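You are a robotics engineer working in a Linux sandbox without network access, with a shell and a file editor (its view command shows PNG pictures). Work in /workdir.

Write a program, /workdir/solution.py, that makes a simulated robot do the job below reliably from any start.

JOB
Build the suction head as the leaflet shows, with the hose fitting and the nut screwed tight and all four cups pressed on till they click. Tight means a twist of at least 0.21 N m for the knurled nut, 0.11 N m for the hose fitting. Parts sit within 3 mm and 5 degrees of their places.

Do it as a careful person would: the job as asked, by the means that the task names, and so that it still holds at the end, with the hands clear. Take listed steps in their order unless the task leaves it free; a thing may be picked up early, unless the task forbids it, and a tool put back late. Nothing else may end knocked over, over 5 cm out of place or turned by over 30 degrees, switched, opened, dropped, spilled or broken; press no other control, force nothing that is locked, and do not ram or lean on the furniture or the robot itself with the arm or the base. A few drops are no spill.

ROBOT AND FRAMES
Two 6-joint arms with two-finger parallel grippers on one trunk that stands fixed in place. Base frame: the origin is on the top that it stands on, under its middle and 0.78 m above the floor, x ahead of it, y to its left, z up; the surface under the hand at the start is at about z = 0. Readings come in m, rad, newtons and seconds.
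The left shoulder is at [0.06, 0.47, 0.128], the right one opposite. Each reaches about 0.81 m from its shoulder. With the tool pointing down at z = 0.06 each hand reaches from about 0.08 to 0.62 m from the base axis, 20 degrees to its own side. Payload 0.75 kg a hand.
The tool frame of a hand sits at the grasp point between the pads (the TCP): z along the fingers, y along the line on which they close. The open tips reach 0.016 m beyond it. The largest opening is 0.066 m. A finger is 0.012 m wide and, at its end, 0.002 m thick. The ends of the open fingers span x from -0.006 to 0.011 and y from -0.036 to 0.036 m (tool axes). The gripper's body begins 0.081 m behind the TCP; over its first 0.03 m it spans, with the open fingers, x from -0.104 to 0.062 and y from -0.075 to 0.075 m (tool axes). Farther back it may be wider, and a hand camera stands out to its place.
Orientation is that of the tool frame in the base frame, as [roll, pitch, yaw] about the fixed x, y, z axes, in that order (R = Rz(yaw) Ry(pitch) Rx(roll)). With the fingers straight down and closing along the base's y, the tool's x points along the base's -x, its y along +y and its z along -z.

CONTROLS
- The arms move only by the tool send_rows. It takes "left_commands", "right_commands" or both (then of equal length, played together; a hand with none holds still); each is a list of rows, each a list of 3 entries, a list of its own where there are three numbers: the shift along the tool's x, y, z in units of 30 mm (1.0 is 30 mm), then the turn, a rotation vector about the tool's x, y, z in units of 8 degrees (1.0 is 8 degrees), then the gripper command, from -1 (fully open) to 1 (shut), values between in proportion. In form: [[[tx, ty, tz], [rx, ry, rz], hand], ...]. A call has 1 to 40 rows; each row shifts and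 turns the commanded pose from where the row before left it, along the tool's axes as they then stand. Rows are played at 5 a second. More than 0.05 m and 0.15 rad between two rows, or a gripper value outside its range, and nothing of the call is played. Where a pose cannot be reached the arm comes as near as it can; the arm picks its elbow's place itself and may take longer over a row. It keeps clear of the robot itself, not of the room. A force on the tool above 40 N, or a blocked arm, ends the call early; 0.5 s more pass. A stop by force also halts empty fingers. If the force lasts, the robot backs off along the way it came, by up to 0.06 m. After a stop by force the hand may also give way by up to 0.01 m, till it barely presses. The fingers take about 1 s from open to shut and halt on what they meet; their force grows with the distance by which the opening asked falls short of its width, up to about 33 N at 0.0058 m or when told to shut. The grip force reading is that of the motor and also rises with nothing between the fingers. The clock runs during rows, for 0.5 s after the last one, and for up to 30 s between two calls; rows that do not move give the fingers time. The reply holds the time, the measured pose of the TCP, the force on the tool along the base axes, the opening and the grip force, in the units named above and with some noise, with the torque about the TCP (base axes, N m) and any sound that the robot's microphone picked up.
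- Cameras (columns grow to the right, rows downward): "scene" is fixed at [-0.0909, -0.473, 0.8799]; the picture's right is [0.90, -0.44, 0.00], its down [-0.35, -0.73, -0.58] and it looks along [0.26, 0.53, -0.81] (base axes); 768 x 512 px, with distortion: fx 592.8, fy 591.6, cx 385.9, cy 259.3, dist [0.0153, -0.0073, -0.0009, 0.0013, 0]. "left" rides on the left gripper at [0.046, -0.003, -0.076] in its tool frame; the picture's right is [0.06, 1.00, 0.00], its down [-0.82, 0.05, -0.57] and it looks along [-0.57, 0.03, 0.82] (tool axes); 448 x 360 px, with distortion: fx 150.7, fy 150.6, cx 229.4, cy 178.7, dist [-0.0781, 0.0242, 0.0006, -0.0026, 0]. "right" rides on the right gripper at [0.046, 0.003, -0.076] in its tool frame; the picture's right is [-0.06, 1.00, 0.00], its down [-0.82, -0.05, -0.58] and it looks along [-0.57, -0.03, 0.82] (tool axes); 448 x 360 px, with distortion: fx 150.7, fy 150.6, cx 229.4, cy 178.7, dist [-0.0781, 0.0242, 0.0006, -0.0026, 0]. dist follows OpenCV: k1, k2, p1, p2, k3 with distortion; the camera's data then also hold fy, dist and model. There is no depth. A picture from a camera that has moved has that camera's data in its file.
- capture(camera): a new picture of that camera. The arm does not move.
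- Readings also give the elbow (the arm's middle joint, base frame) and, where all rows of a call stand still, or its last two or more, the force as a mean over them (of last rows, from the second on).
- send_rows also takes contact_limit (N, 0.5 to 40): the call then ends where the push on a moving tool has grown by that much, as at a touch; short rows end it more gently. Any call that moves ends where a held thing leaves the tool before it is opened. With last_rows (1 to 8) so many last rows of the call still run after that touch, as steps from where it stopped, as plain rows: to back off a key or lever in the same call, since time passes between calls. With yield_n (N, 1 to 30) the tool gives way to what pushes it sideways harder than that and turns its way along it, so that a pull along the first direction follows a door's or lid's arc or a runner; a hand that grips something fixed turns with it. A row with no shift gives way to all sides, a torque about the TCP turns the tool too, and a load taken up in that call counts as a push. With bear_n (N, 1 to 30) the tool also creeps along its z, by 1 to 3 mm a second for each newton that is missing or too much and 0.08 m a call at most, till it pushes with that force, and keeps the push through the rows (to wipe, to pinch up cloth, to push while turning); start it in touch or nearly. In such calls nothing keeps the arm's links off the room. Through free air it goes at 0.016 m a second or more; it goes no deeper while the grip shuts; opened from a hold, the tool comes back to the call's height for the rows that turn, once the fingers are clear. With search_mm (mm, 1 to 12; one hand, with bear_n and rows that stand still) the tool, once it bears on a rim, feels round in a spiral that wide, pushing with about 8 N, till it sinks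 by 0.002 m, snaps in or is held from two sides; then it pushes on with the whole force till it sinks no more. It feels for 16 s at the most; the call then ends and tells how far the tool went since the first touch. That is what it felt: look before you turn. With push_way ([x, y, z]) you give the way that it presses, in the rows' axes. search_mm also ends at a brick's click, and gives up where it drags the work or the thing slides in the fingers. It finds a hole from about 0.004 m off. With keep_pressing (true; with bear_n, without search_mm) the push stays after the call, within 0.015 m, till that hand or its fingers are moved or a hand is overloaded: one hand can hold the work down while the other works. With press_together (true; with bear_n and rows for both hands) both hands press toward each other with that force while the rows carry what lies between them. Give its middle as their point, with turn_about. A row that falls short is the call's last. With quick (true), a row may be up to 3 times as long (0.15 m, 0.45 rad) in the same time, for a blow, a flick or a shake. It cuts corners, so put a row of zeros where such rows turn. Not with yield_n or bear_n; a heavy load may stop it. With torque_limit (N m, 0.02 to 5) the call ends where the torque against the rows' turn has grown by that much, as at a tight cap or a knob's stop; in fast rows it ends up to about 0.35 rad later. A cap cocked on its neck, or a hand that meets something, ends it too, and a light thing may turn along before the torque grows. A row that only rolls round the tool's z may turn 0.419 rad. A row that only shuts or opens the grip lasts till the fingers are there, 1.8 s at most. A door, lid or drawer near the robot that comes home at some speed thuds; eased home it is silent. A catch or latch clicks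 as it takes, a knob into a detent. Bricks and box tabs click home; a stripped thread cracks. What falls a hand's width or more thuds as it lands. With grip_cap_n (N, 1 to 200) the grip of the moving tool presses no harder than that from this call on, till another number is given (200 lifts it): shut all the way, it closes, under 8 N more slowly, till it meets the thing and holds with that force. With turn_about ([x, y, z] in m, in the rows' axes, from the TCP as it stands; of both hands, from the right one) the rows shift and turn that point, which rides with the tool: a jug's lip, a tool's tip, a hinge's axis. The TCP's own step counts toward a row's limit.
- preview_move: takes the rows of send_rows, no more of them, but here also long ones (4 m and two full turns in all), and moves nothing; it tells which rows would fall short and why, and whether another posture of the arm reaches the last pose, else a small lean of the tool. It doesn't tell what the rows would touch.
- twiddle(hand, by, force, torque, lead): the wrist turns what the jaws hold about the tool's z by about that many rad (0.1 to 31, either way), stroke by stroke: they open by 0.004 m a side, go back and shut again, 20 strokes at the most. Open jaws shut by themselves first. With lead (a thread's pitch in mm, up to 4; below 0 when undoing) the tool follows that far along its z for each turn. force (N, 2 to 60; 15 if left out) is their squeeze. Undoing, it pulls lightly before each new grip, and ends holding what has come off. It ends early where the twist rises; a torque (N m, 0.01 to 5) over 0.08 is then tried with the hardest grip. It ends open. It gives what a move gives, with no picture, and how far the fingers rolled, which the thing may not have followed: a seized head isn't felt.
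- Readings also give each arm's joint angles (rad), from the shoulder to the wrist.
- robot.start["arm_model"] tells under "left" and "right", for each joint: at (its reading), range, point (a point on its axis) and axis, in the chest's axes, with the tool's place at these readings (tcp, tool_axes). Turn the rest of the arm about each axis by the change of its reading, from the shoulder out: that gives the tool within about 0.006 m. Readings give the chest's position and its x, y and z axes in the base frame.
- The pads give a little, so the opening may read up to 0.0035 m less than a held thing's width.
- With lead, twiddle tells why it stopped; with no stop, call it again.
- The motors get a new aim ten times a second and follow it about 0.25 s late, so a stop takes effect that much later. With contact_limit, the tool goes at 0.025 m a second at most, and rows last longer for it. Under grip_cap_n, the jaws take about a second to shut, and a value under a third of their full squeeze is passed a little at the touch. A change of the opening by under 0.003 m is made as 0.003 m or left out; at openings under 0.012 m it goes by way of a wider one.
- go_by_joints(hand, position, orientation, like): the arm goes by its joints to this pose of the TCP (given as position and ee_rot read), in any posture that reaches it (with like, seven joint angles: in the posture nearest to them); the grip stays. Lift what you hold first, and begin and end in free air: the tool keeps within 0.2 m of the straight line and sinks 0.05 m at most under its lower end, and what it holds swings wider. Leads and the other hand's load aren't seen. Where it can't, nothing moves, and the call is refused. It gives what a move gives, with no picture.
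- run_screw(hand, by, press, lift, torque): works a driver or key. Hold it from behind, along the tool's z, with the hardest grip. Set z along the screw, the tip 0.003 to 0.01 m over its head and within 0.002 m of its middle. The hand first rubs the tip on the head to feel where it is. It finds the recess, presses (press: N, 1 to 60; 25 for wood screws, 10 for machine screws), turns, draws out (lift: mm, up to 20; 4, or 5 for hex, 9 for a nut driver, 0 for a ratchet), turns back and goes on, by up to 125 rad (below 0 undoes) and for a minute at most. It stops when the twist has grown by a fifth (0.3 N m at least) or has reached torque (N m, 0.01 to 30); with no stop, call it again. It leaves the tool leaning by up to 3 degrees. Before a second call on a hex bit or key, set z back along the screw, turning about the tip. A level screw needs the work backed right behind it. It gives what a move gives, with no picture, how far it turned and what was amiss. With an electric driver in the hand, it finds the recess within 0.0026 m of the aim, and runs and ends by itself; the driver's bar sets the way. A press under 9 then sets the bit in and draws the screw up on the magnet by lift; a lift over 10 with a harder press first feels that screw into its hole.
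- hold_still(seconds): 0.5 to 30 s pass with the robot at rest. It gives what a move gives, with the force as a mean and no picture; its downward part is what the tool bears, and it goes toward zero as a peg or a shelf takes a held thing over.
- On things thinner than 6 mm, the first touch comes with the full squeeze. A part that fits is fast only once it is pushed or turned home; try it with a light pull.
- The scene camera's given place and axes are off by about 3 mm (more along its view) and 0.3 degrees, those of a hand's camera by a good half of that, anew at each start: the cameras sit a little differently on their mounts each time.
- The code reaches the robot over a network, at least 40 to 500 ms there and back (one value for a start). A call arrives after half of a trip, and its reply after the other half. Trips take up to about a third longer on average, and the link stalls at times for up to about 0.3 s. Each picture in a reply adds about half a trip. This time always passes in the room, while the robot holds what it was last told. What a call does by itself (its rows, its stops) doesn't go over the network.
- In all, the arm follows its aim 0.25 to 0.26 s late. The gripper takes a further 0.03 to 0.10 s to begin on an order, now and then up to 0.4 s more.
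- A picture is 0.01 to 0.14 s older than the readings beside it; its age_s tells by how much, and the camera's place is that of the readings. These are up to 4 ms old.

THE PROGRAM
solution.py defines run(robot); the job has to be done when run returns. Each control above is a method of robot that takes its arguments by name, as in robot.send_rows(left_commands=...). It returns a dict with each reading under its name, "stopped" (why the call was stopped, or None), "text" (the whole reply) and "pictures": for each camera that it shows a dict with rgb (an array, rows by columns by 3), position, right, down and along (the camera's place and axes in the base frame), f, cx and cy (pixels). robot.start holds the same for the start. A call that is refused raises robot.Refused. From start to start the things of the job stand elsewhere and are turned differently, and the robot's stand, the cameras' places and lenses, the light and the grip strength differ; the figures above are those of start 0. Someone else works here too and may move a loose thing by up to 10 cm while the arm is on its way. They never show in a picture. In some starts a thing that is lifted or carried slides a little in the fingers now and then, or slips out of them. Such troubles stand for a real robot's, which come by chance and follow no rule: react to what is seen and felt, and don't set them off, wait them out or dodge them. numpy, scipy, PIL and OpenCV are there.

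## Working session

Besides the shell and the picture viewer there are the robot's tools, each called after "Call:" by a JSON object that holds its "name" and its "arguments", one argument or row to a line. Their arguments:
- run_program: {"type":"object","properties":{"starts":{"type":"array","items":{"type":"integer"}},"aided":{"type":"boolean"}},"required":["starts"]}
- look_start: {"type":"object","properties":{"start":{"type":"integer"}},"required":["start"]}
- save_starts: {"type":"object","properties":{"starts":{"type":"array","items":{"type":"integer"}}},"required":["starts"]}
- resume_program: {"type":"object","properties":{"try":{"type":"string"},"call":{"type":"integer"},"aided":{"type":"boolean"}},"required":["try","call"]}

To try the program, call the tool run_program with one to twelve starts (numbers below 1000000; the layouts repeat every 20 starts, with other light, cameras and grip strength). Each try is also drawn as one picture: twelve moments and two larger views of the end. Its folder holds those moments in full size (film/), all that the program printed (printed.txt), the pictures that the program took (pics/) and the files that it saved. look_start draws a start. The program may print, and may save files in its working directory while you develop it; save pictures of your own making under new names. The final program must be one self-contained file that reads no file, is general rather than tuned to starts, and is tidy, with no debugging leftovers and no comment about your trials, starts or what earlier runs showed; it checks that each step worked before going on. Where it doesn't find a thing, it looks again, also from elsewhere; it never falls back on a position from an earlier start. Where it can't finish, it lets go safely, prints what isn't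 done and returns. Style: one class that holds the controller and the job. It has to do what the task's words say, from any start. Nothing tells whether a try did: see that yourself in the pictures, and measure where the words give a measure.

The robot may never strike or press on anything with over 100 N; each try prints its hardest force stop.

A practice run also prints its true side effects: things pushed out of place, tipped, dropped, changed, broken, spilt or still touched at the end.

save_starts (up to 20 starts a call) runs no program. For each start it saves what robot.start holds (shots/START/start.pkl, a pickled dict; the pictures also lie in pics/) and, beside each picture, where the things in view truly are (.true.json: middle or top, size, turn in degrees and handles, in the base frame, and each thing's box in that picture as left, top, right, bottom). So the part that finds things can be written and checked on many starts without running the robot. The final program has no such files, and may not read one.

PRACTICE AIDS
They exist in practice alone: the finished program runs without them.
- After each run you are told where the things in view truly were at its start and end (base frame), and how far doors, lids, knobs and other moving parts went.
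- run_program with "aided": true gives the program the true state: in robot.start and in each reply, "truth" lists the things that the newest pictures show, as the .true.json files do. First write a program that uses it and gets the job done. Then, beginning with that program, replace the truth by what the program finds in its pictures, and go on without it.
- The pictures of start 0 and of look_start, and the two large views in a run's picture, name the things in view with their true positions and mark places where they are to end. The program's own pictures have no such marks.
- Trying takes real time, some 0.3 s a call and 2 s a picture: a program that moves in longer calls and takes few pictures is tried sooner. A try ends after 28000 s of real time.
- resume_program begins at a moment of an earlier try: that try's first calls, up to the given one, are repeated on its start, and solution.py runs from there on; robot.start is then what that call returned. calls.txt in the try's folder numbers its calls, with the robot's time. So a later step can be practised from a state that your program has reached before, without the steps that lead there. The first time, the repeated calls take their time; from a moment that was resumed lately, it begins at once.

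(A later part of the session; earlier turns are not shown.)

View /workdir/v/sc.png

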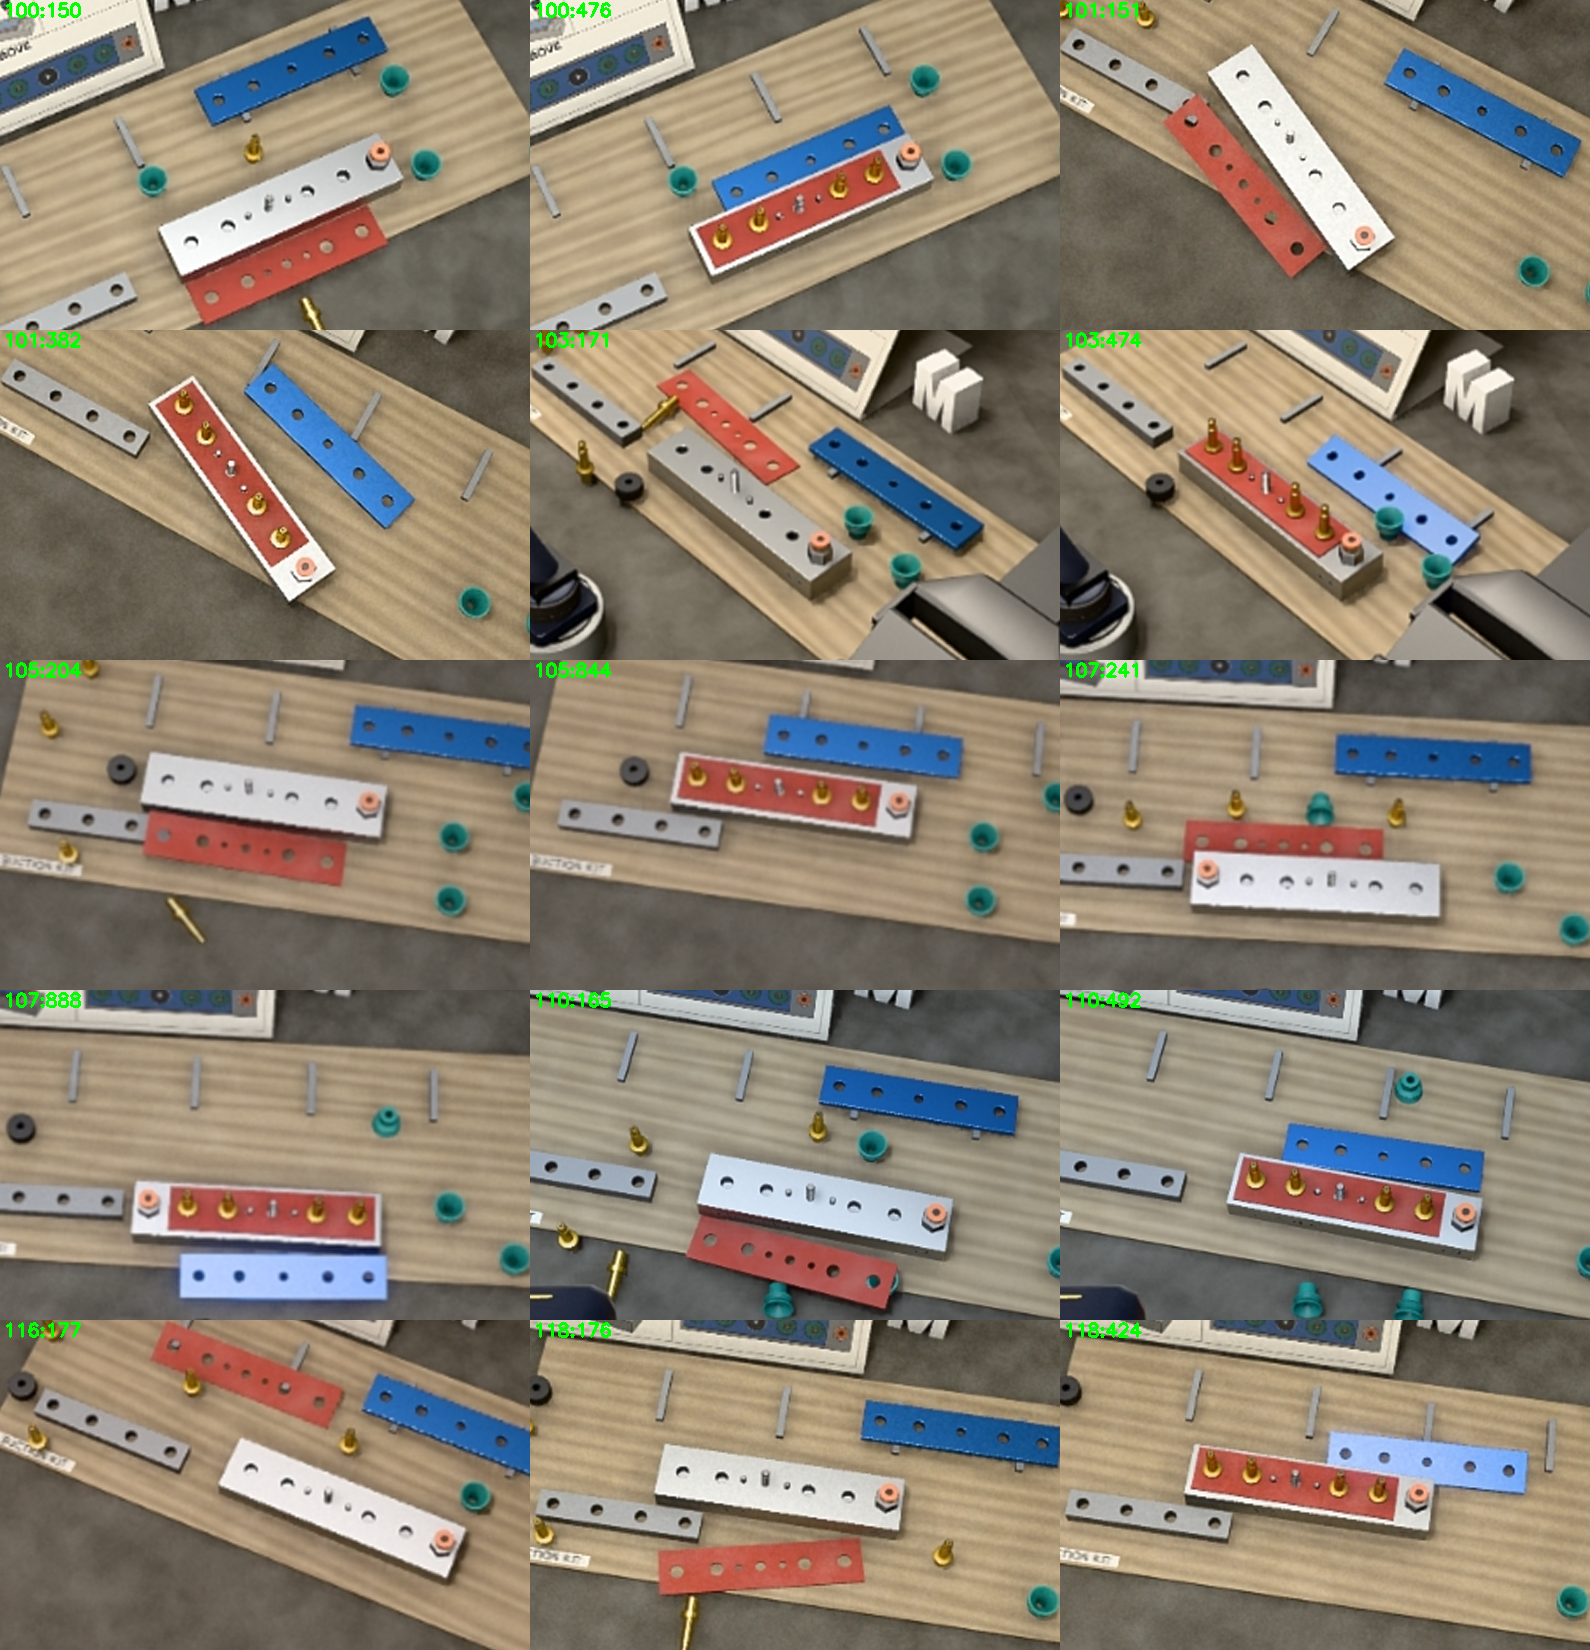

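```bash
cd /workdir; ls; wc -l src/*.py
```

```text
__pycache__
build.sh
c1.py
c2.py
c3.py
c4.py
dev.py
dry.py
dv.py
ed.py
ef.py
f1.py
f2.py
f3.py
f4.pkl
f4.py
f5.py
f6.py
full.py
g1.py
g2.py
g3.py
g4.py
g5.py
g6.py
g7.py
g8.py
inj.py
job.py
k1.pkl
k1.py
k2.pkl
k2.py
k3.py
kin.py
lay.py
lg.py
m1.py
mont.py
nf.py
ov.py
p1.py
pics
plot.py
pr1.py
runs
s1.py
s10.py
s2.py
s3.py
s4.py
s5.py
s6.py
s7.py
s8.py
s9.py
sc.py
shots
solution.py
src
src_029
src_030
src_033
start0
sv.py
t1.py
t10.py
t11.py
t2.py
t3.py
t4.py
t5.py
t6.py
t7.py
t8.py
t9.py
tl.py
top.py
tq.py
tr.py
tw.py
v
vw.py
wrap.py
   391 src/a_head.py
   329 src/b_core.py
    86 src/c_find.py
   130 src/c_parts.py
   211 src/d_move.py
   191 src/e_look.py
   304 src/f_plan.py
   295 src/g_job.py
  1937 total
```

```bash
cd /workdir; cat src/a_head.py src/b_core.py
```

```text
"""Builds the suction head of the leaflet with a two-armed robot.

One Kalman filter holds the errors of both arms, the camera mounts and the poses of all
things, and is updated by fitting the things' edges to each picture. A sampling planner picks
grasps that keep clear of the rest. Each step is checked by sight or by feel, and tried again
where it failed.
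"""
from types import SimpleNamespace

import cv2
import numpy as np
from scipy.spatial import ConvexHull
from scipy.spatial.transform import Rotation

MM, DEG = 1e-3, np.pi / 180
EX, EY, EZ = np.eye(3)
DOWN = np.diag([-1.0, 1.0, -1.0])
OPEN = 66 * MM


class Record(SimpleNamespace):
    __eq__, __ne__, __hash__ = object.__eq__, object.__ne__, object.__hash__


# ---------------------------------------------------------------- geometry

def rot(vector):
    return cv2.Rodrigues(np.asarray(vector, float))[0]


def rotvec(R):
    return Rotation.from_matrix(R).as_rotvec()


def pose(R=np.eye(3), p=(0, 0, 0)):
    T = np.eye(4)
    T[:3, :3], T[:3, 3] = R, p
    return T


def inv(T):
    return pose(T[:3, :3].T, -T[:3, :3].T @ T[:3, 3])


def apply(T, points):
    return points @ np.swapaxes(T[..., :3, :3], -1, -2) + (T[..., None, :3, 3] if T.ndim > 2 else T[:3, 3])


def shifted(T, offset):
    T = T.copy()
    T[..., :3, 3] += offset
    return T


def moved(T, step):
    """T turned about its own origin and shifted, by a rotation vector and an offset."""
    return pose(rot(step[:3]) @ T[:3, :3], T[:3, 3] + step[3:])


def step_to(goal, T):
    return np.r_[rotvec(goal[:3, :3] @ T[:3, :3].T), goal[:3, 3] - T[:3, 3]]


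def norm(v):
    return np.linalg.norm(v, axis=-1)


def unit(v):
    return v / (norm(v)[..., None] + 1e-12)


def angle(a, b):
    return np.arccos(np.clip(unit(a) @ unit(b), -1, 1))


def swing(a, b):
    """The shortest rotation that takes direction a to direction b."""
    return rot(unit(np.cross(a, b)) * angle(a, b))


def skew(v):
    return np.array([[0, -v[2], v[1]], [v[2], 0, -v[0]], [-v[1], v[0], 0]])


def spread(turn, shift):
    """Standard deviations of a pose from degrees and millimetres, each one number or three."""
    return np.r_[np.ones(3) * turn * DEG, np.ones(3) * shift * MM]


def turns(axis, angles):
    """Rotation matrices about the y (1) or z (2) axis."""
    R = np.zeros(np.shape(angles) + (3, 3))
    i, j = (axis + 1) % 3, (axis + 2) % 3
    R[..., axis, axis] = 1
    R[..., i, i] = R[..., j, j] = np.cos(angles)
    R[..., j, i], R[..., i, j] = np.sin(angles), -np.sin(angles)
    return R


def pointing(tilts, spins):
    """Tool poses by tilt against the vertical and by turn about it."""
    tilt, spin = np.meshgrid(tilts, spins, indexing='ij')
    poses = np.tile(np.eye(4), tilt.shape + (1, 1))
    poses[..., :3, :3] = turns(2, spin) @ DOWN @ turns(1, -tilt)
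    return poses


# ---------------------------------------------------------------- shapes (given in mm)

def convex(points):
    points = np.array(points, float) * MM
    planes = np.unique(ConvexHull(points).equations.round(7), axis=0)
    return Record(points=points, planes=planes)


def slab(xs, ys, zs):
    return convex([(x, y, z) for x in xs for y in ys for z in zs])


def drum(r0, z0, r1, z1, x=0, sides=20):
    a = (np.arange(sides) + 0.5) * 2 * np.pi / sides
    return convex(np.vstack([np.c_[x + r * np.cos(a), r * np.sin(a), z + 0 * a] for r, z in ((r0, z0), (r1, z1))]))


def line(a, b, count):
    """Edge samples: rows of a point and a tangent."""
    a, b = np.array(a) * MM, np.array(b) * MM
    return np.c_[np.linspace(a, b, 2 * count + 1)[1::2], np.tile(unit(b - a), (count, 1))]


def ring(x, y, z, r, count=14):
    a = np.arange(count) * 2 * np.pi / count
    return np.c_[np.c_[x + r * np.cos(a), y + r * np.sin(a), z + 0 * a] * MM, -np.sin(a), np.cos(a), 0 * a]


def rim(xs, ys, zs, pitch):
    """The top edges of a slab; the last column is the height of the side below them."""
    corners = [(xs[0], ys[0]), (xs[1], ys[0]), (xs[1], ys[1]), (xs[0], ys[1])]
    rows = np.vstack([line((*a, zs[1]), (*b, zs[1]), int(norm(np.subtract(a, b)) / pitch))
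                      for a, b in zip(corners, corners[1:] + corners[:1])])
    return np.c_[rows, np.full(len(rows), (zs[1] - zs[0]) * MM)]


def shape(pieces, edges=(), **more):
    points = np.vstack([piece.points for piece in pieces])
    edges = np.vstack([np.pad(e, ((0, 0), (0, 7 - e.shape[1]))) for e in edges] + [np.zeros((0, 7))])
    underside = (edges[:, :3] - edges[:, 6:] * EZ)[edges[:, 6] > 0]
    skin = np.vstack([points[::1 + len(points) // 100], underside, underside[::4] * [1, 0, 1]])
    return Record(pieces=pieces, edges=edges, skin=skin, low=points.min(0), high=points.max(0),
                  middle=(points.min(0) + points.max(0)) / 2, **more)


def turned(profile, pieces=(), edges=(), coloured=slice(None), **more):
    """A round part from (radius, height, radius, height) sections; rests are the tilts at which it can lie."""
    drums = [drum(*section) for section in profile]
    rings = [ring(0, 0, z, r, int(2.5 * r)) for r, z in np.unique(np.reshape(profile, (-1, 2)), axis=0)]
    return shape(drums + list(pieces), rings + list(edges), profile=np.array(profile, float),
                 coloured=shape(drums[coloured] or drums), tinted=len(drums[coloured]) > 0, **more)


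def ridges(prism):
    """The edges of an upright prism."""
    low, high = np.split(prism.points / MM, 2)
    return [line(a, b, 5) for starts, ends in ((low, np.roll(low, 1, 0)), (high, np.roll(high, 1, 0)), (low, high))
            for a, b in zip(starts, ends)]


BORES, PORT = (-84, -44, 44, 84), 122
BOARD = (-130, 130), (-330, 330), (0, 6)
RACK = (-84, -56), (125, 291), (6, 23)
BLOCK = (-108, 138), (-28, 28), (-32, 0)
GASKET = (-102, 102), (-23, 23), (0, 3)
PLATE = (-102, 102), (-22, 22), (0, 8)
RAILS = [slab((43, 107), (y - 3, y + 3), (0, 14)) for y in (-188, -62, 62, 188)]
HEXAGON = drum(12.7, 7, 12.7, 21.7, sides=6)
SHAPES = dict(
    board=shape([slab(*BOARD[:2], (-12, 6)), slab(*RACK)] + RAILS,
                [rim(*BOARD, 8), rim(*RACK, 5)] + [ring(-70, 208 + y, 23, 6.1) for y in (-67.5, -22.5, 22.5, 67.5)]),
    block=shape([slab(*BLOCK), drum(4, 0, 4, 29, sides=8), drum(2.5, 0, 2.5, 7, -22, 8), drum(2.5, 0, 2.5, 7, 22, 8)],
                [rim(*BLOCK, 4)] + [ring(x, 0, 0, 6.3) for x in BORES + (PORT,)]),
    gasket=shape([slab(*GASKET)], [rim(*GASKET, 4)] + [ring(x, 0, 3, 6.2) for x in BORES] + [ring(0, 0, 3, 4.6)]),
    plate=shape([slab(*PLATE)], [rim(*PLATE, 4)] + [ring(x, 0, 8, 5.4) for x in BORES] + [ring(0, 0, 8, 4.7)]),
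    stem=turned([(5.8, 0, 5.8, 16), (9.3, 16, 9.3, 21), (4.9, 21, 4.9, 46), (3.7, 46, 3.7, 56)], rests=(0, 92)),
    cup=turned([(8.7, 0, 8.7, 11), (8.7, 11, 13.2, 15), (13.2, 15, 10.2, 18.5), (10.2, 18.5, 15, 26)], rests=(0, 73, 180)),
    nut=turned([(14.7, 0, 14.7, 20)], [], [ring(0, 0, z, 4, 12) for z in (0, 20)], slice(0), rests=(0, 24, 90)),
    fitting=turned([(5.6, 0, 5.6, 7), (8, 22, 8, 30), (9, 30, 9, 33)], [HEXAGON], ridges(HEXAGON), slice(2, 3),
                   rests=(0, 55, 90, 180)),
    # What stands behind the board (the leaflet on its stand, and stock), in the board's frame.
    backdrop=shape([convex([(x, y, z) for x, z in ((132, 0), (335, 0), (335, 270), (264, 270)) for y in (-25, 425)]),
                    slab((185, 265), (-115, -15), (0, 70)), slab((250, 450), (-520, -200), (0, 115))]),
    trunk=shape([drum(58, 0, 58, 60, sides=12), drum(24, 60, 24, 420, sides=12)]),
    foot=shape([drum(107, 0, 107, 160, sides=12), drum(107, 160, 70, 225, sides=12)]))

# One finger with the jaws shut, and the gripper's body, in the tool frame.
FINGER = [[(9.8, 0, 16.3), (0, 0, 15.6), (9.8, 2, 16.3), (0, 2, 15.6), (19.5, 26, -36.5), (21, 5.3, -38),
           (-25.4, 6.9, -53.4), (-20, 26, -50)],
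          [(x, y, z) for x in (-19, 24) for y, z in ((6, -39), (31, -38), (36, -50), (36, -76), (8, -76))]]
FINGER_EDGES = [((9.75, 0.06, 16.41), (0.03, -0.25, 15.38), 4), ((-1.2, 0.1, 11.9), (-22.9, 6.1, -46.5), 20),
                ((10.2, 1.4, 13.8), (14.6, 13, -10.1), 14)]
BODY = (-104, 62), (-75, 75), (-135, -81)
WRIST = shape([slab(*BODY), slab((-35, 35), (-35, 35), (-230, -135))])


def jaws(gap):
    """The two fingers at an opening."""
    def side(points, sign):
        return (np.array(points) + [0, gap / MM / 2, 0]) * [1, sign, 1]
    return shape([convex(side(piece, s)) for piece in FINGER for s in (-1, 1)],
                 [line(side(a, s), side(b, s), n) for a, b, n in FINGER_EDGES for s in (-1, 1)])


def hand_points(gap):
    """Points on the fingers and on the gripper's body, for checks of clearance."""
    wedge, root = np.array(FINGER[0], float), np.array(FINGER[1], float)
    ribs = [np.linspace(wedge[a], wedge[b], 7) for a, b in ((0, 5), (1, 6), (2, 4), (3, 7))]
    finger = np.vstack(ribs + [(ribs[0] + ribs[1]) / 2, (ribs[2] + ribs[3]) / 2, root]) + [0, gap / MM / 2, 0]
    body = [(x, y, z) for x in np.linspace(*BODY[0], 7) for y in np.linspace(*BODY[1], 7) for z in BODY[2]
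            if z == BODY[2][1] or x in BODY[0] or y in BODY[1]]
    return (np.vstack([finger, finger * [1, -1, 1], body]) + [0, 0, 2]) * MM


def distance(form, points, reach=30 * MM):
    """Distance of points from a shape; beyond reach it is only a lower bound."""
    x, y, z = (abs(points[..., k] - form.middle[k]) - (form.high - form.low)[k] / 2 for k in range(3))
    result = np.maximum(np.maximum(x, y), z)
    near = result < reach
    if near.any():
        close = np.vstack([points[near].T, np.ones(near.sum())])
        result[near] = np.min([(piece.planes @ close).max(0) for piece in form.pieces], 0)
    return result


def hides(form, eye, points, margin):
    """Which points the shape, grown by a margin, hides from the eye."""
    hidden = np.zeros(len(points), bool)
    rays = points - eye
    near = norm(np.cross(unit(rays), form.middle - eye)) < norm(form.high - form.low) / 2 + 2 * MM
    for piece in form.pieces if near.any() else ():
        slope = rays[near] @ piece.planes[:, :3].T + 1e-12
        t = (margin - piece.planes[:, 3] - piece.planes[:, :3] @ eye) / slope
        enter, leave = np.where(slope < 0, t, 0).max(1), np.where(slope > 0, t, 9).min(1)
        hidden[near] |= (enter < leave) & (enter < 1 - (2.5 * abs(margin) + MM) / norm(rays[near]))
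    return hidden


def outline(form, eye):
    """The edges of a round part that an eye sees: points, normals across the view, and on which side its colour is."""
    side = unit(np.cross(EZ, eye))
    flanks = [line(s * r0 * side + z0 * EZ, s * r1 * side + z1 * EZ, int(np.ceil((z1 - z0) / 2.5)))
              for r0, z0, r1, z1 in form.profile for s in (-1, 1)]
    edges = np.vstack([form.edges[:, :6]] + flanks)
    edges = edges[~hides(form, eye, edges[:, :3], -0.15 * MM)]
    points, normals = edges[:, :3], np.cross(edges[:, 3:], unit(edges[:, :3] - eye))
    beside = np.vstack([points + s * 0.7 * MM * unit(normals) for s in (-1, 1)])
    inner, outer = np.split(hides(form.coloured, eye, 3 * beside - 2 * eye, 0) * form.tinted, 2)
    return points, normals, inner.astype(float) - outer


# ---------------------------------------------------------------- pictures

def project(lens, points):
    depth = np.maximum(points[..., 2], 2 * MM)
    x, y = np.clip(points[..., 0] / depth, -4, 4), np.clip(points[..., 1] / depth, -4, 4)
    k1, k2, p1, p2, k3 = lens.dist
    r2 = x * x + y * y
    gain = 1 + r2 * (k1 + r2 * (k2 + r2 * k3))
    return np.stack([lens.fx * (x * gain + 2 * p1 * x * y + p2 * (r2 + 2 * x * x)) + lens.cx,
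                     lens.fy * (y * gain + p1 * (r2 + 2 * y * y) + 2 * p2 * x * y) + lens.cy], -1)


def sight_lines(lens, pixels):
    K = np.array([[lens.fx, 0, lens.cx], [0, lens.fy, lens.cy], [0, 0, 1]])
    flat = cv2.undistortPoints(np.array(pixels, float).reshape(-1, 1, 2), K, lens.dist)[:, 0]
    return np.c_[flat, np.ones(len(flat))]


def sample(image, pixels, how=cv2.INTER_LINEAR):
    """The image at a two-dimensional array of pixel positions; zero outside."""
    return cv2.remap(image, pixels.astype(np.float32), None, how)


def within(mask, pixels):
    return sample(mask.view(np.uint8), pixels[None], cv2.INTER_NEAREST)[0] > 0 if len(pixels) else np.zeros(0, bool)


def silhouette(view, hulls, grow=0):
    """The mask of convex bodies, each given by its corners in the camera's frame."""
    mask = np.zeros(view.image.shape[:2], np.uint8)
    for points in hulls:
        if points[:, 2].min() > 5 * MM:
            corners = np.round(project(view.lens, points) * 8).astype(np.int32)
            cv2.fillConvexPoly(mask, cv2.convexHull(corners), 1, shift=3)
    return cv2.dilate(mask, np.ones((2 * grow + 1,) * 2)) > 0


def blur(image, sigma):
    return cv2.GaussianBlur(image, (0, 0), sigma)


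def ramp(value, zero, one):
    return np.clip((value - zero) / (one - zero), 0, 1)


def edge_maps(image):
    """How clearly each pixel is an edge across each of eight directions."""
    smooth = blur(np.sqrt(image + 0.01), 0.8).reshape(*image.shape[:2], -1)
    gx, gy = (cv2.Sobel(smooth, -1, a, 1 - a).reshape(smooth.shape) / 8 for a in (1, 0))
    xx, xy, yy = (np.einsum('ijk,ijk->ij', a, b) for a, b in ((gx, gx), (gx, gy), (gy, gy)))
    power = xx + yy + 1e-9
    maps = []
    for a in np.arange(8) * np.pi / 8:
        c, s = np.float32(np.cos(a)), np.float32(np.sin(a))
        share = np.square((xx * c * c + 2 * xy * c * s + yy * s * s) / power)
        maps.append(share * share * power / (power + np.float32(0.025 ** 2)))
    return maps


def edge_field(image, colour):
    """For each pixel: the doubled direction of its edge, whatever the contrast, and the fall of a colour."""
    smooth = np.log(blur(image, 0.7) + 0.05)
    gx, gy = (cv2.Sobel(smooth, -1, a, 1 - a) / 8 for a in (1, 0))
    xx, xy, yy = ((a * b).sum(2) for a, b in ((gx, gx), (gx, gy), (gy, gy)))
    level = cv2.dilate(xx + yy, np.ones((3, 3))) + np.float32(0.05 ** 2)
    return np.dstack([(xx - yy) / level, 2 * xy / level] + [cv2.Sobel(colour, -1, a, 1 - a) / -3 for a in (1, 0)])


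def nearest_edges(image, pixels, normals, reach):
    """Offset and strength of the best edge along each normal, within reach pixels."""
    steps = np.arange(-reach - 1, reach + 1.01, 0.5)
    along = pixels[:, None] + steps[None, :, None] * normals[:, None]
    sideways = (normals[:, ::-1] * [1, -1])[:, None]
    profile = sum(sample(image, along + k * sideways, cv2.INTER_CUBIC) for k in (-0.8, 0, 0.8)) / 3
    change = profile[:, :-2] - profile[:, 2:]
    slope = norm(change)
    middle = slope[:, 1:-1]
    merit = ((middle >= slope[:, :-2]) & (middle > slope[:, 2:])) * middle / (middle + 0.04)
    merit = merit * np.exp(-0.5 * (steps[2:-2] / reach) ** 2)
    best, rows = merit.argmax(1) + 1, np.arange(len(pixels))
    before, peak, after = (slope[rows, best + k] for k in (-1, 0, 1))
    found = merit.max(1) > 0
    offset = steps[best + 1] + 0.25 * (before - after) / np.minimum(before - 2 * peak + after, -1e-9)
    return np.where(found, offset, 0), peak * found
< truncated lines 343-457 >
...elf.make_camera('scene', None, np.eye(4), spread(0.35, 3.5))
        self.add('trunk', None, np.eye(4))
        for arm in self.arms:
            self.add('foot', None, pose(p=arm.shoulder * [1, 1, 0]))
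        self.sounds, self.target, self.bad_poses = [], NOWHERE, []
        self.board_top = BOARD[2][1] * MM
        self.slabs = [self.add(kind, None, NOWHERE, np.zeros(6)) for kind in ('board', 'block', 'gasket', 'plate')]
        self.board, self.block, self.gasket, self.plate = self.slabs
        self.backdrop = self.add('backdrop', self.board, np.eye(4))
        self.parts = [self.add(kind, None, NOWHERE) for kind in ['fitting', 'nut'] + 4 * ['stem', 'cup']]
        self.fitting, self.nut = self.parts[:2]
        self.stems, self.cups = self.parts[2::2], self.parts[3::2]
        self.surveyed = self.block_ready = False
        self.read(robot.start)

    # ------------------------------------------------------------ the model of the room

    def new_states(self, sigma):
        start = len(self.x)
        self.x, self.P = np.r_[self.x, 0 * sigma], np.pad(self.P, (0, len(sigma)))
        self.P[start:, start:] = np.diag(sigma ** 2)
        return slice(start, len(self.x))

    def make_arm(self, name):
        start = self.robot.start
        model, real = start['arm_model'][name], [0, 1, 3, 4, 5, 6]
        points, axes, at = (np.array(model[key])[real] for key in ('point', 'axis', 'at'))
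        upper, fore, hand = points[2] - points[1], points[4] - points[2], model['tcp'] - points[4]
        signs = np.sign([axes[0, 2], 1, 1, axes[3] @ fore, 1, axes[5] @ hand])
        arm = Record(kind='arm', name=name, parent=None, signs=signs, shoulder=points[1] + start['chest position'],
                     lengths=norm(np.array([upper, fore, hand])), q=at * signs,
                     bend=np.arctan2(upper @ np.cross(axes[1], EZ), upper[2]) - at[1],
                     limits=np.sort(np.array(model['range'])[real] * signs[:, None]),
                     errors=self.new_states(ARM_ERRORS), slot=self.new_states(ARM_DRIFT),
                     synced=False, parked=False, offset=np.zeros(6), gap=OPEN, asked=OPEN, held=None)
        arm.base = arm.command = self.tool_reading(start, name)
        arm.camera = self.make_camera(name, arm, inv(arm.base), spread(0.25, 1.8))
        arm.fingers = Record(kind='fingers', parent=arm, base=np.eye(4), slot=None, shape=jaws(OPEN))
        return arm

    def make_camera(self, name, parent, to_parent, sigma):
        picture = self.robot.start['pictures'][name]
        R = Rotation.from_matrix(np.array([picture[key] for key in ('right', 'down', 'along')]).T).as_matrix()
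        lens = Record(fx=picture['f'], fy=picture['fy'], cx=picture['cx'], cy=picture['cy'],
                      dist=np.array(picture['dist'], float))
        return Record(kind='camera', name=name, parent=parent, base=to_parent @ pose(R, picture['position']),
                      slot=self.new_states(sigma), lens=lens, wood=WOOD, checks=0)

    def add(self, kind, parent, base, sigma=None):
        """A new thing, at a pose in its parent's frame; without sigma it is fixed there."""
        thing = Record(kind=kind, shape=SHAPES[kind], parent=parent, base=base, lost=base[2, 3] < 0,
                       slot=None if sigma is None else self.new_states(sigma), how=KINDS.get(kind),
                       aim=None, seat=None, fast=False, turned=0.0, attempts=0, misses=[])
        self.things.append(thing)
        return thing

    def put(self, thing, parent, base, sigma):
        """Forgets where a thing was, and gives it a pose in its parent's frame."""
        thing.parent, thing.base, thing.lost = parent, base, False
        self.x[thing.slot] = self.P[thing.slot] = self.P[:, thing.slot] = 0
        self.loosen(thing, sigma)

    def lose(self, thing):
        thing.misses.append(self.where(thing))
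        thing.parent, thing.base, thing.lost, thing.seat = None, NOWHERE, True, None

    def loosen(self, thing, sigma):
        self.P[thing.slot, thing.slot] += np.diag(sigma ** 2)

    def hand_over(self, thing, parent, sigma=spread(0.5, 0.7)):
        """From now on the thing moves with another parent; what is known of its pose is kept."""
        (T, G), (above, G_above) = self.frame(thing), self.frame(parent)
        thing.parent, thing.base = parent, inv(above) @ T
        if thing.slot is not None:
            F = np.eye(len(self.x))
            F[thing.slot] = np.linalg.solve(self.twists(above[:3, :3], T[:3, 3]), G - G_above)
            self.P, self.x[thing.slot] = F @ self.P @ F.T, 0
            self.loosen(thing, sigma)

    @staticmethod
    def twists(R, origin):
        return np.block([[R, np.zeros((3, 3))], [skew(origin) @ R, R]])

    def true_tool(self, arm, q, reading):
        dq = joint_errors(arm, q) @ self.x[arm.errors]
        return moved(forward(arm, q + dq)[0] @ inv(forward(arm, q)[0]) @ reading, self.x[arm.slot])

    def where(self, node):
        if node is None:
            return np.eye(4)
        if node.kind == 'arm':
            return self.true_tool(node, node.q, node.base)
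        return self.where(node.parent) @ (node.base if node.slot is None else moved(node.base, self.x[node.slot]))

    def frame(self, node):
        """A node's pose in the base frame, and the twist by which each state moves it."""
        if node is None:
            return np.eye(4), np.zeros((6, len(self.x)))
        above, G = self.frame(node.parent)
        if node.kind == 'arm':
            T, (_, axes, points) = self.where(node), forward(node, node.q)
            G[:, node.errors] = np.c_[axes, np.cross(points, axes)].T @ joint_errors(node, node.q)
        else:
            T = above @ (node.base if node.slot is None else moved(node.base, self.x[node.slot]))
        if node.slot is not None:
            G[:, node.slot] = self.twists(above[:3, :3], T[:3, 3])
        return T, G

    def between(self, a, b):
        """The pose of b in the frame of a."""
        return inv(self.where(a)) @ self.where(b)

    @staticmethod
    def tool_reading(reply, name):
        return pose(Rotation.from_euler('xyz', reply[name + '_ee_rot']).as_matrix(), reply[name + '_position'])

    def read(self, reply):
        """Takes over the readings. What the model of an arm leaves unexplained fades as the arm moves."""
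        for arm in self.arms:
            reading = self.tool_reading(reply, arm.name)
            step = step_to(reading, arm.base)
            keep = np.exp(-norm(step[:3]) / 1.0 - norm(step[3:]) / 0.25)
            self.x[arm.slot] *= keep
            self.P[arm.slot] *= keep
            self.P[:, arm.slot] *= keep
            self.loosen(arm, ARM_DRIFT * np.sqrt(1 - keep ** 2))
            arm.base, arm.q = reading, np.delete(reply[arm.name + '_joint angles'], 2) * arm.signs
            exact = inverse(arm, reading)
            if abs(exact - arm.q).max() < 0.02:
                arm.q = exact
            if reply[arm.name + '_finger_gap'] != arm.gap:
                arm.gap = reply[arm.name + '_finger_gap']
                arm.fingers.shape = jaws(arm.gap)
        self.sounds.append(reply.get('heard', ''))
        return reply

    # ------------------------------------------------------------ fitting the model to pictures

    def snap(self, camera):
        reply = self.robot.capture(camera=camera.name)
        self.sounds.append(reply.get('heard', ''))
        return self.make_view(camera, reply['pictures'][camera.name]['rgb'])

    def make_view(self, camera, rgb):
        """A picture, with masks of what is free of the arms, and clear of the fingers too."""
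        view = Record(camera=camera, lens=camera.lens, image=rgb.astype(np.float32) / 255, maps={}, wood=None,
                      free=np.zeros(rgb.shape[:2], bool))
        view.free[5:-5 if camera.parent is None else -30, 5:-5] = True
        back = inv(self.where(camera))
        for arm in self.arms:
            if arm is not camera.parent:
                _, _, joints = forward(arm, arm.q)
                cube = slab(*[(-36, 36)] * 3).points
                hulls = [np.vstack([cube + a, cube + b]) for a, b in zip(joints[1:3], joints[2:4])]
                hulls += [apply(self.where(arm), piece.points) for piece in arm.fingers.shape.pieces + WRIST.pieces]
                view.free &= ~silhouette(view, [apply(back, points) for points in hulls], 2)
        view.clear = view.free
        if camera.parent is not None:
            to_camera = self.between(camera, camera.parent)
            fingers = [apply(to_camera, piece.points) for piece in camera.parent.fingers.shape.pieces]
            view.clear = view.free & ~silhouette(view, fingers, 2)
        return view

    def visible(self, view, thing, points):
        """Which of a thing's points (in the base frame) the camera sees."""
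        C = self.where(view.camera)
        local = apply(inv(C), points)
        seen = within(view.clear, project(view.lens, local)) & (local[:, 2] > 15 * MM)
        for other in self.things:
            if seen.any() and other is not thing:
                back = inv(self.where(other))
                seen[seen] = ~hides(other.shape, apply(back, C[:3, 3]), apply(back, points[seen]), 0.4 * MM)
        return seen

    def edges_of(self, view, thing):
        """The edges that a thing should show: points and tangents in its own frame."""
        T, edges = self.where(thing), thing.shape.edges
        to_camera = inv(self.where(view.camera)) @ T
        eye = inv(to_camera)[:3, 3]
        top = project(view.lens, apply(to_camera, edges[:, :3]))
        below = project(view.lens, apply(to_camera, edges[:, :3] - edges[:, 6:] * EZ))
        ahead = project(view.lens, apply(to_camera, edges[:, :3] + 0.1 * MM * edges[:, 3:6]))
        side = abs(((below - top) * unit(ahead - top)[:, ::-1] * [1, -1]).sum(1))
        facing = (np.cross(edges[:, 3:6], EZ) * (eye - edges[:, :3])).sum(1) > 0
        edges = edges[~(facing & (side > 0.6) & (side < 3.5)), :6]
        if thing.kind != 'fingers':
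            edges = edges[~hides(thing.shape, eye, edges[:, :3], -0.2 * MM)]
        return edges[self.visible(view, thing, apply(T, edges[:, :3]))]

    def linearise(self, view, thing, edges):
        """Pixels and normals of edges, their motion by a twist of the thing, and that twist by the states."""
        (C, G_camera), (T, G) = self.frame(view.camera), self.frame(thing)
        points, tangents = apply(T, edges[:, :3]), edges[:, 3:6] @ T[:3, :3].T
        pixels = project(view.lens, apply(inv(C), points))
        by_shift = np.stack([project(view.lens, apply(inv(C), points + 1e-5 * e)) - pixels for e in np.eye(3)], -1) / 1e-5
        normals = unit(np.einsum('nij,nj->ni', by_shift, tangents))[:, ::-1] * [1, -1]
        flow = np.concatenate([np.cross((points - T[:3, 3])[:, None], by_shift), by_shift], -1)
        return pixels, normals, flow, np.linalg.solve(self.twists(np.eye(3), T[:3, 3]), G - G_camera)

    def close_in(self, view, models, S):
        """Searches at random for the twists that put the edges near edges of the picture."""
        if 'edges' not in view.maps:
            view.maps['edges'] = edge_maps(view.image)
        flow = np.vstack([np.pad(m[2], ((0, 0), (0, 0), (6 * k, len(S) - 6 * k - 6))) for k, m in enumerate(models)])
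        pixels, normals = (np.vstack([m[k] for m in models]) for k in (0, 1))
        some = slice(None, None, 1 + len(pixels) // 250)
        values, vectors = np.linalg.eigh(S)
        root = vectors * np.sqrt(np.maximum(values, 0))
        flow, pixels, normals = flow[some] @ root, pixels[some], normals[some]
        modes = np.linalg.svd(np.einsum('ni,nij->nj', normals, flow), full_matrices=False)[2][:8]
        flow = (flow @ modes.T).astype(np.float32)
        band = np.round(np.arctan2(normals[:, 1], normals[:, 0]) * 8 / np.pi).astype(int) % 8
        height, width = view.free.shape
        chance = np.random.default_rng(0)
        mean, cover = np.zeros(len(modes)), np.eye(len(modes))
        for sigma, count in ((4, 2000), (4, 600), (2.5, 600), (2.5, 400), (1.3, 400), (1.3, 400), (1.3, 300)):
            if sigma not in view.maps:
                view.maps[sigma] = np.vstack([blur(m * view.clear, sigma) for m in view.maps['edges']])
            tries = chance.multivariate_normal(mean, cover, count).astype(np.float32)
            at = np.clip(pixels + np.moveaxis(flow @ tries.T, 2, 0), 0, [width - 1, height - 1])
            at[..., 1] += band * height
            merit = sample(view.maps[sigma], at, cv2.INTER_NEAREST).mean(1) - 0.002 * (tries ** 2).sum(1)
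            best = tries[np.argsort(-merit)[:30]]
            mean, cover = best[:8].mean(0), 1.2 * np.cov(best.T) + 0.02 ** 2 * np.eye(len(modes))
        return root @ modes.T @ mean

    def fit(self, view, things, commit=True):
        """Fits things to a picture. Gives, for each, the number of edge points in view and the share that match."""
        start = self.x.copy()
        scores = [(0, 0.0)] * len(things)
        for reach in (None, 3.5, 2.5, 2, 1.5, 1.5):
            if reach in (None, 3.5, 2):
                edges = [self.edges_of(view, thing) for thing in things]
                shown = [k for k in range(len(things)) if len(edges[k]) >= 8]
                if not shown:
                    self.x = start
                    return scores
            models = [self.linearise(view, things[k], edges[k]) for k in shown]
            Z = np.vstack([m[3] for m in models])
            S = Z @ self.P @ Z.T + np.diag(np.tile(spread(0.06, 0.12), len(shown)) ** 2)
            J = np.vstack([np.pad(np.einsum('ni,nij->nj', m[1], m[2]), ((0, 0), (6 * k, len(S) - 6 * k - 6)))
                           for k, m in enumerate(models)])
            if reach is None:
                if np.percentile(np.einsum('ni,ij,nj->n', J, S, J), 70) > 1.5 ** 2:
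                    self.x = start + self.P @ Z.T @ np.linalg.solve(S, self.close_in(view, models, S))
                continue
            offset, strength = np.hstack([nearest_edges(view.image, m[0], m[1], reach) for m in models])
            y = Z @ (self.x - start)
            target = offset + J @ y
            for _ in range(4):
                weight = ramp(strength, 0.012, 0.05) / (1 + ((target - J @ y) * 4 / reach) ** 2) ** 2 / 0.4 ** 2
                A = J.T @ (weight[:, None] * J)
                pull = np.linalg.solve(np.eye(len(S)) + A @ S, J.T @ (weight * target))
                y = S @ pull
            self.x = start + self.P @ Z.T @ pull
        matched = np.split(ramp(strength, 0.012, 0.05) * (abs(target - J @ y) < 0.6),
                           np.cumsum([len(m[0]) for m in models])[:-1])
        for k, match in zip(shown, matched):
            scores[k] = (len(match), float(match.mean()))
        if commit:
            gain = self.P @ Z.T
            self.P = self.P - gain @ np.linalg.solve(np.eye(len(S)) + A @ S, A) @ gain.T
            self.P = (self.P + self.P.T) / 2
        return scores
```

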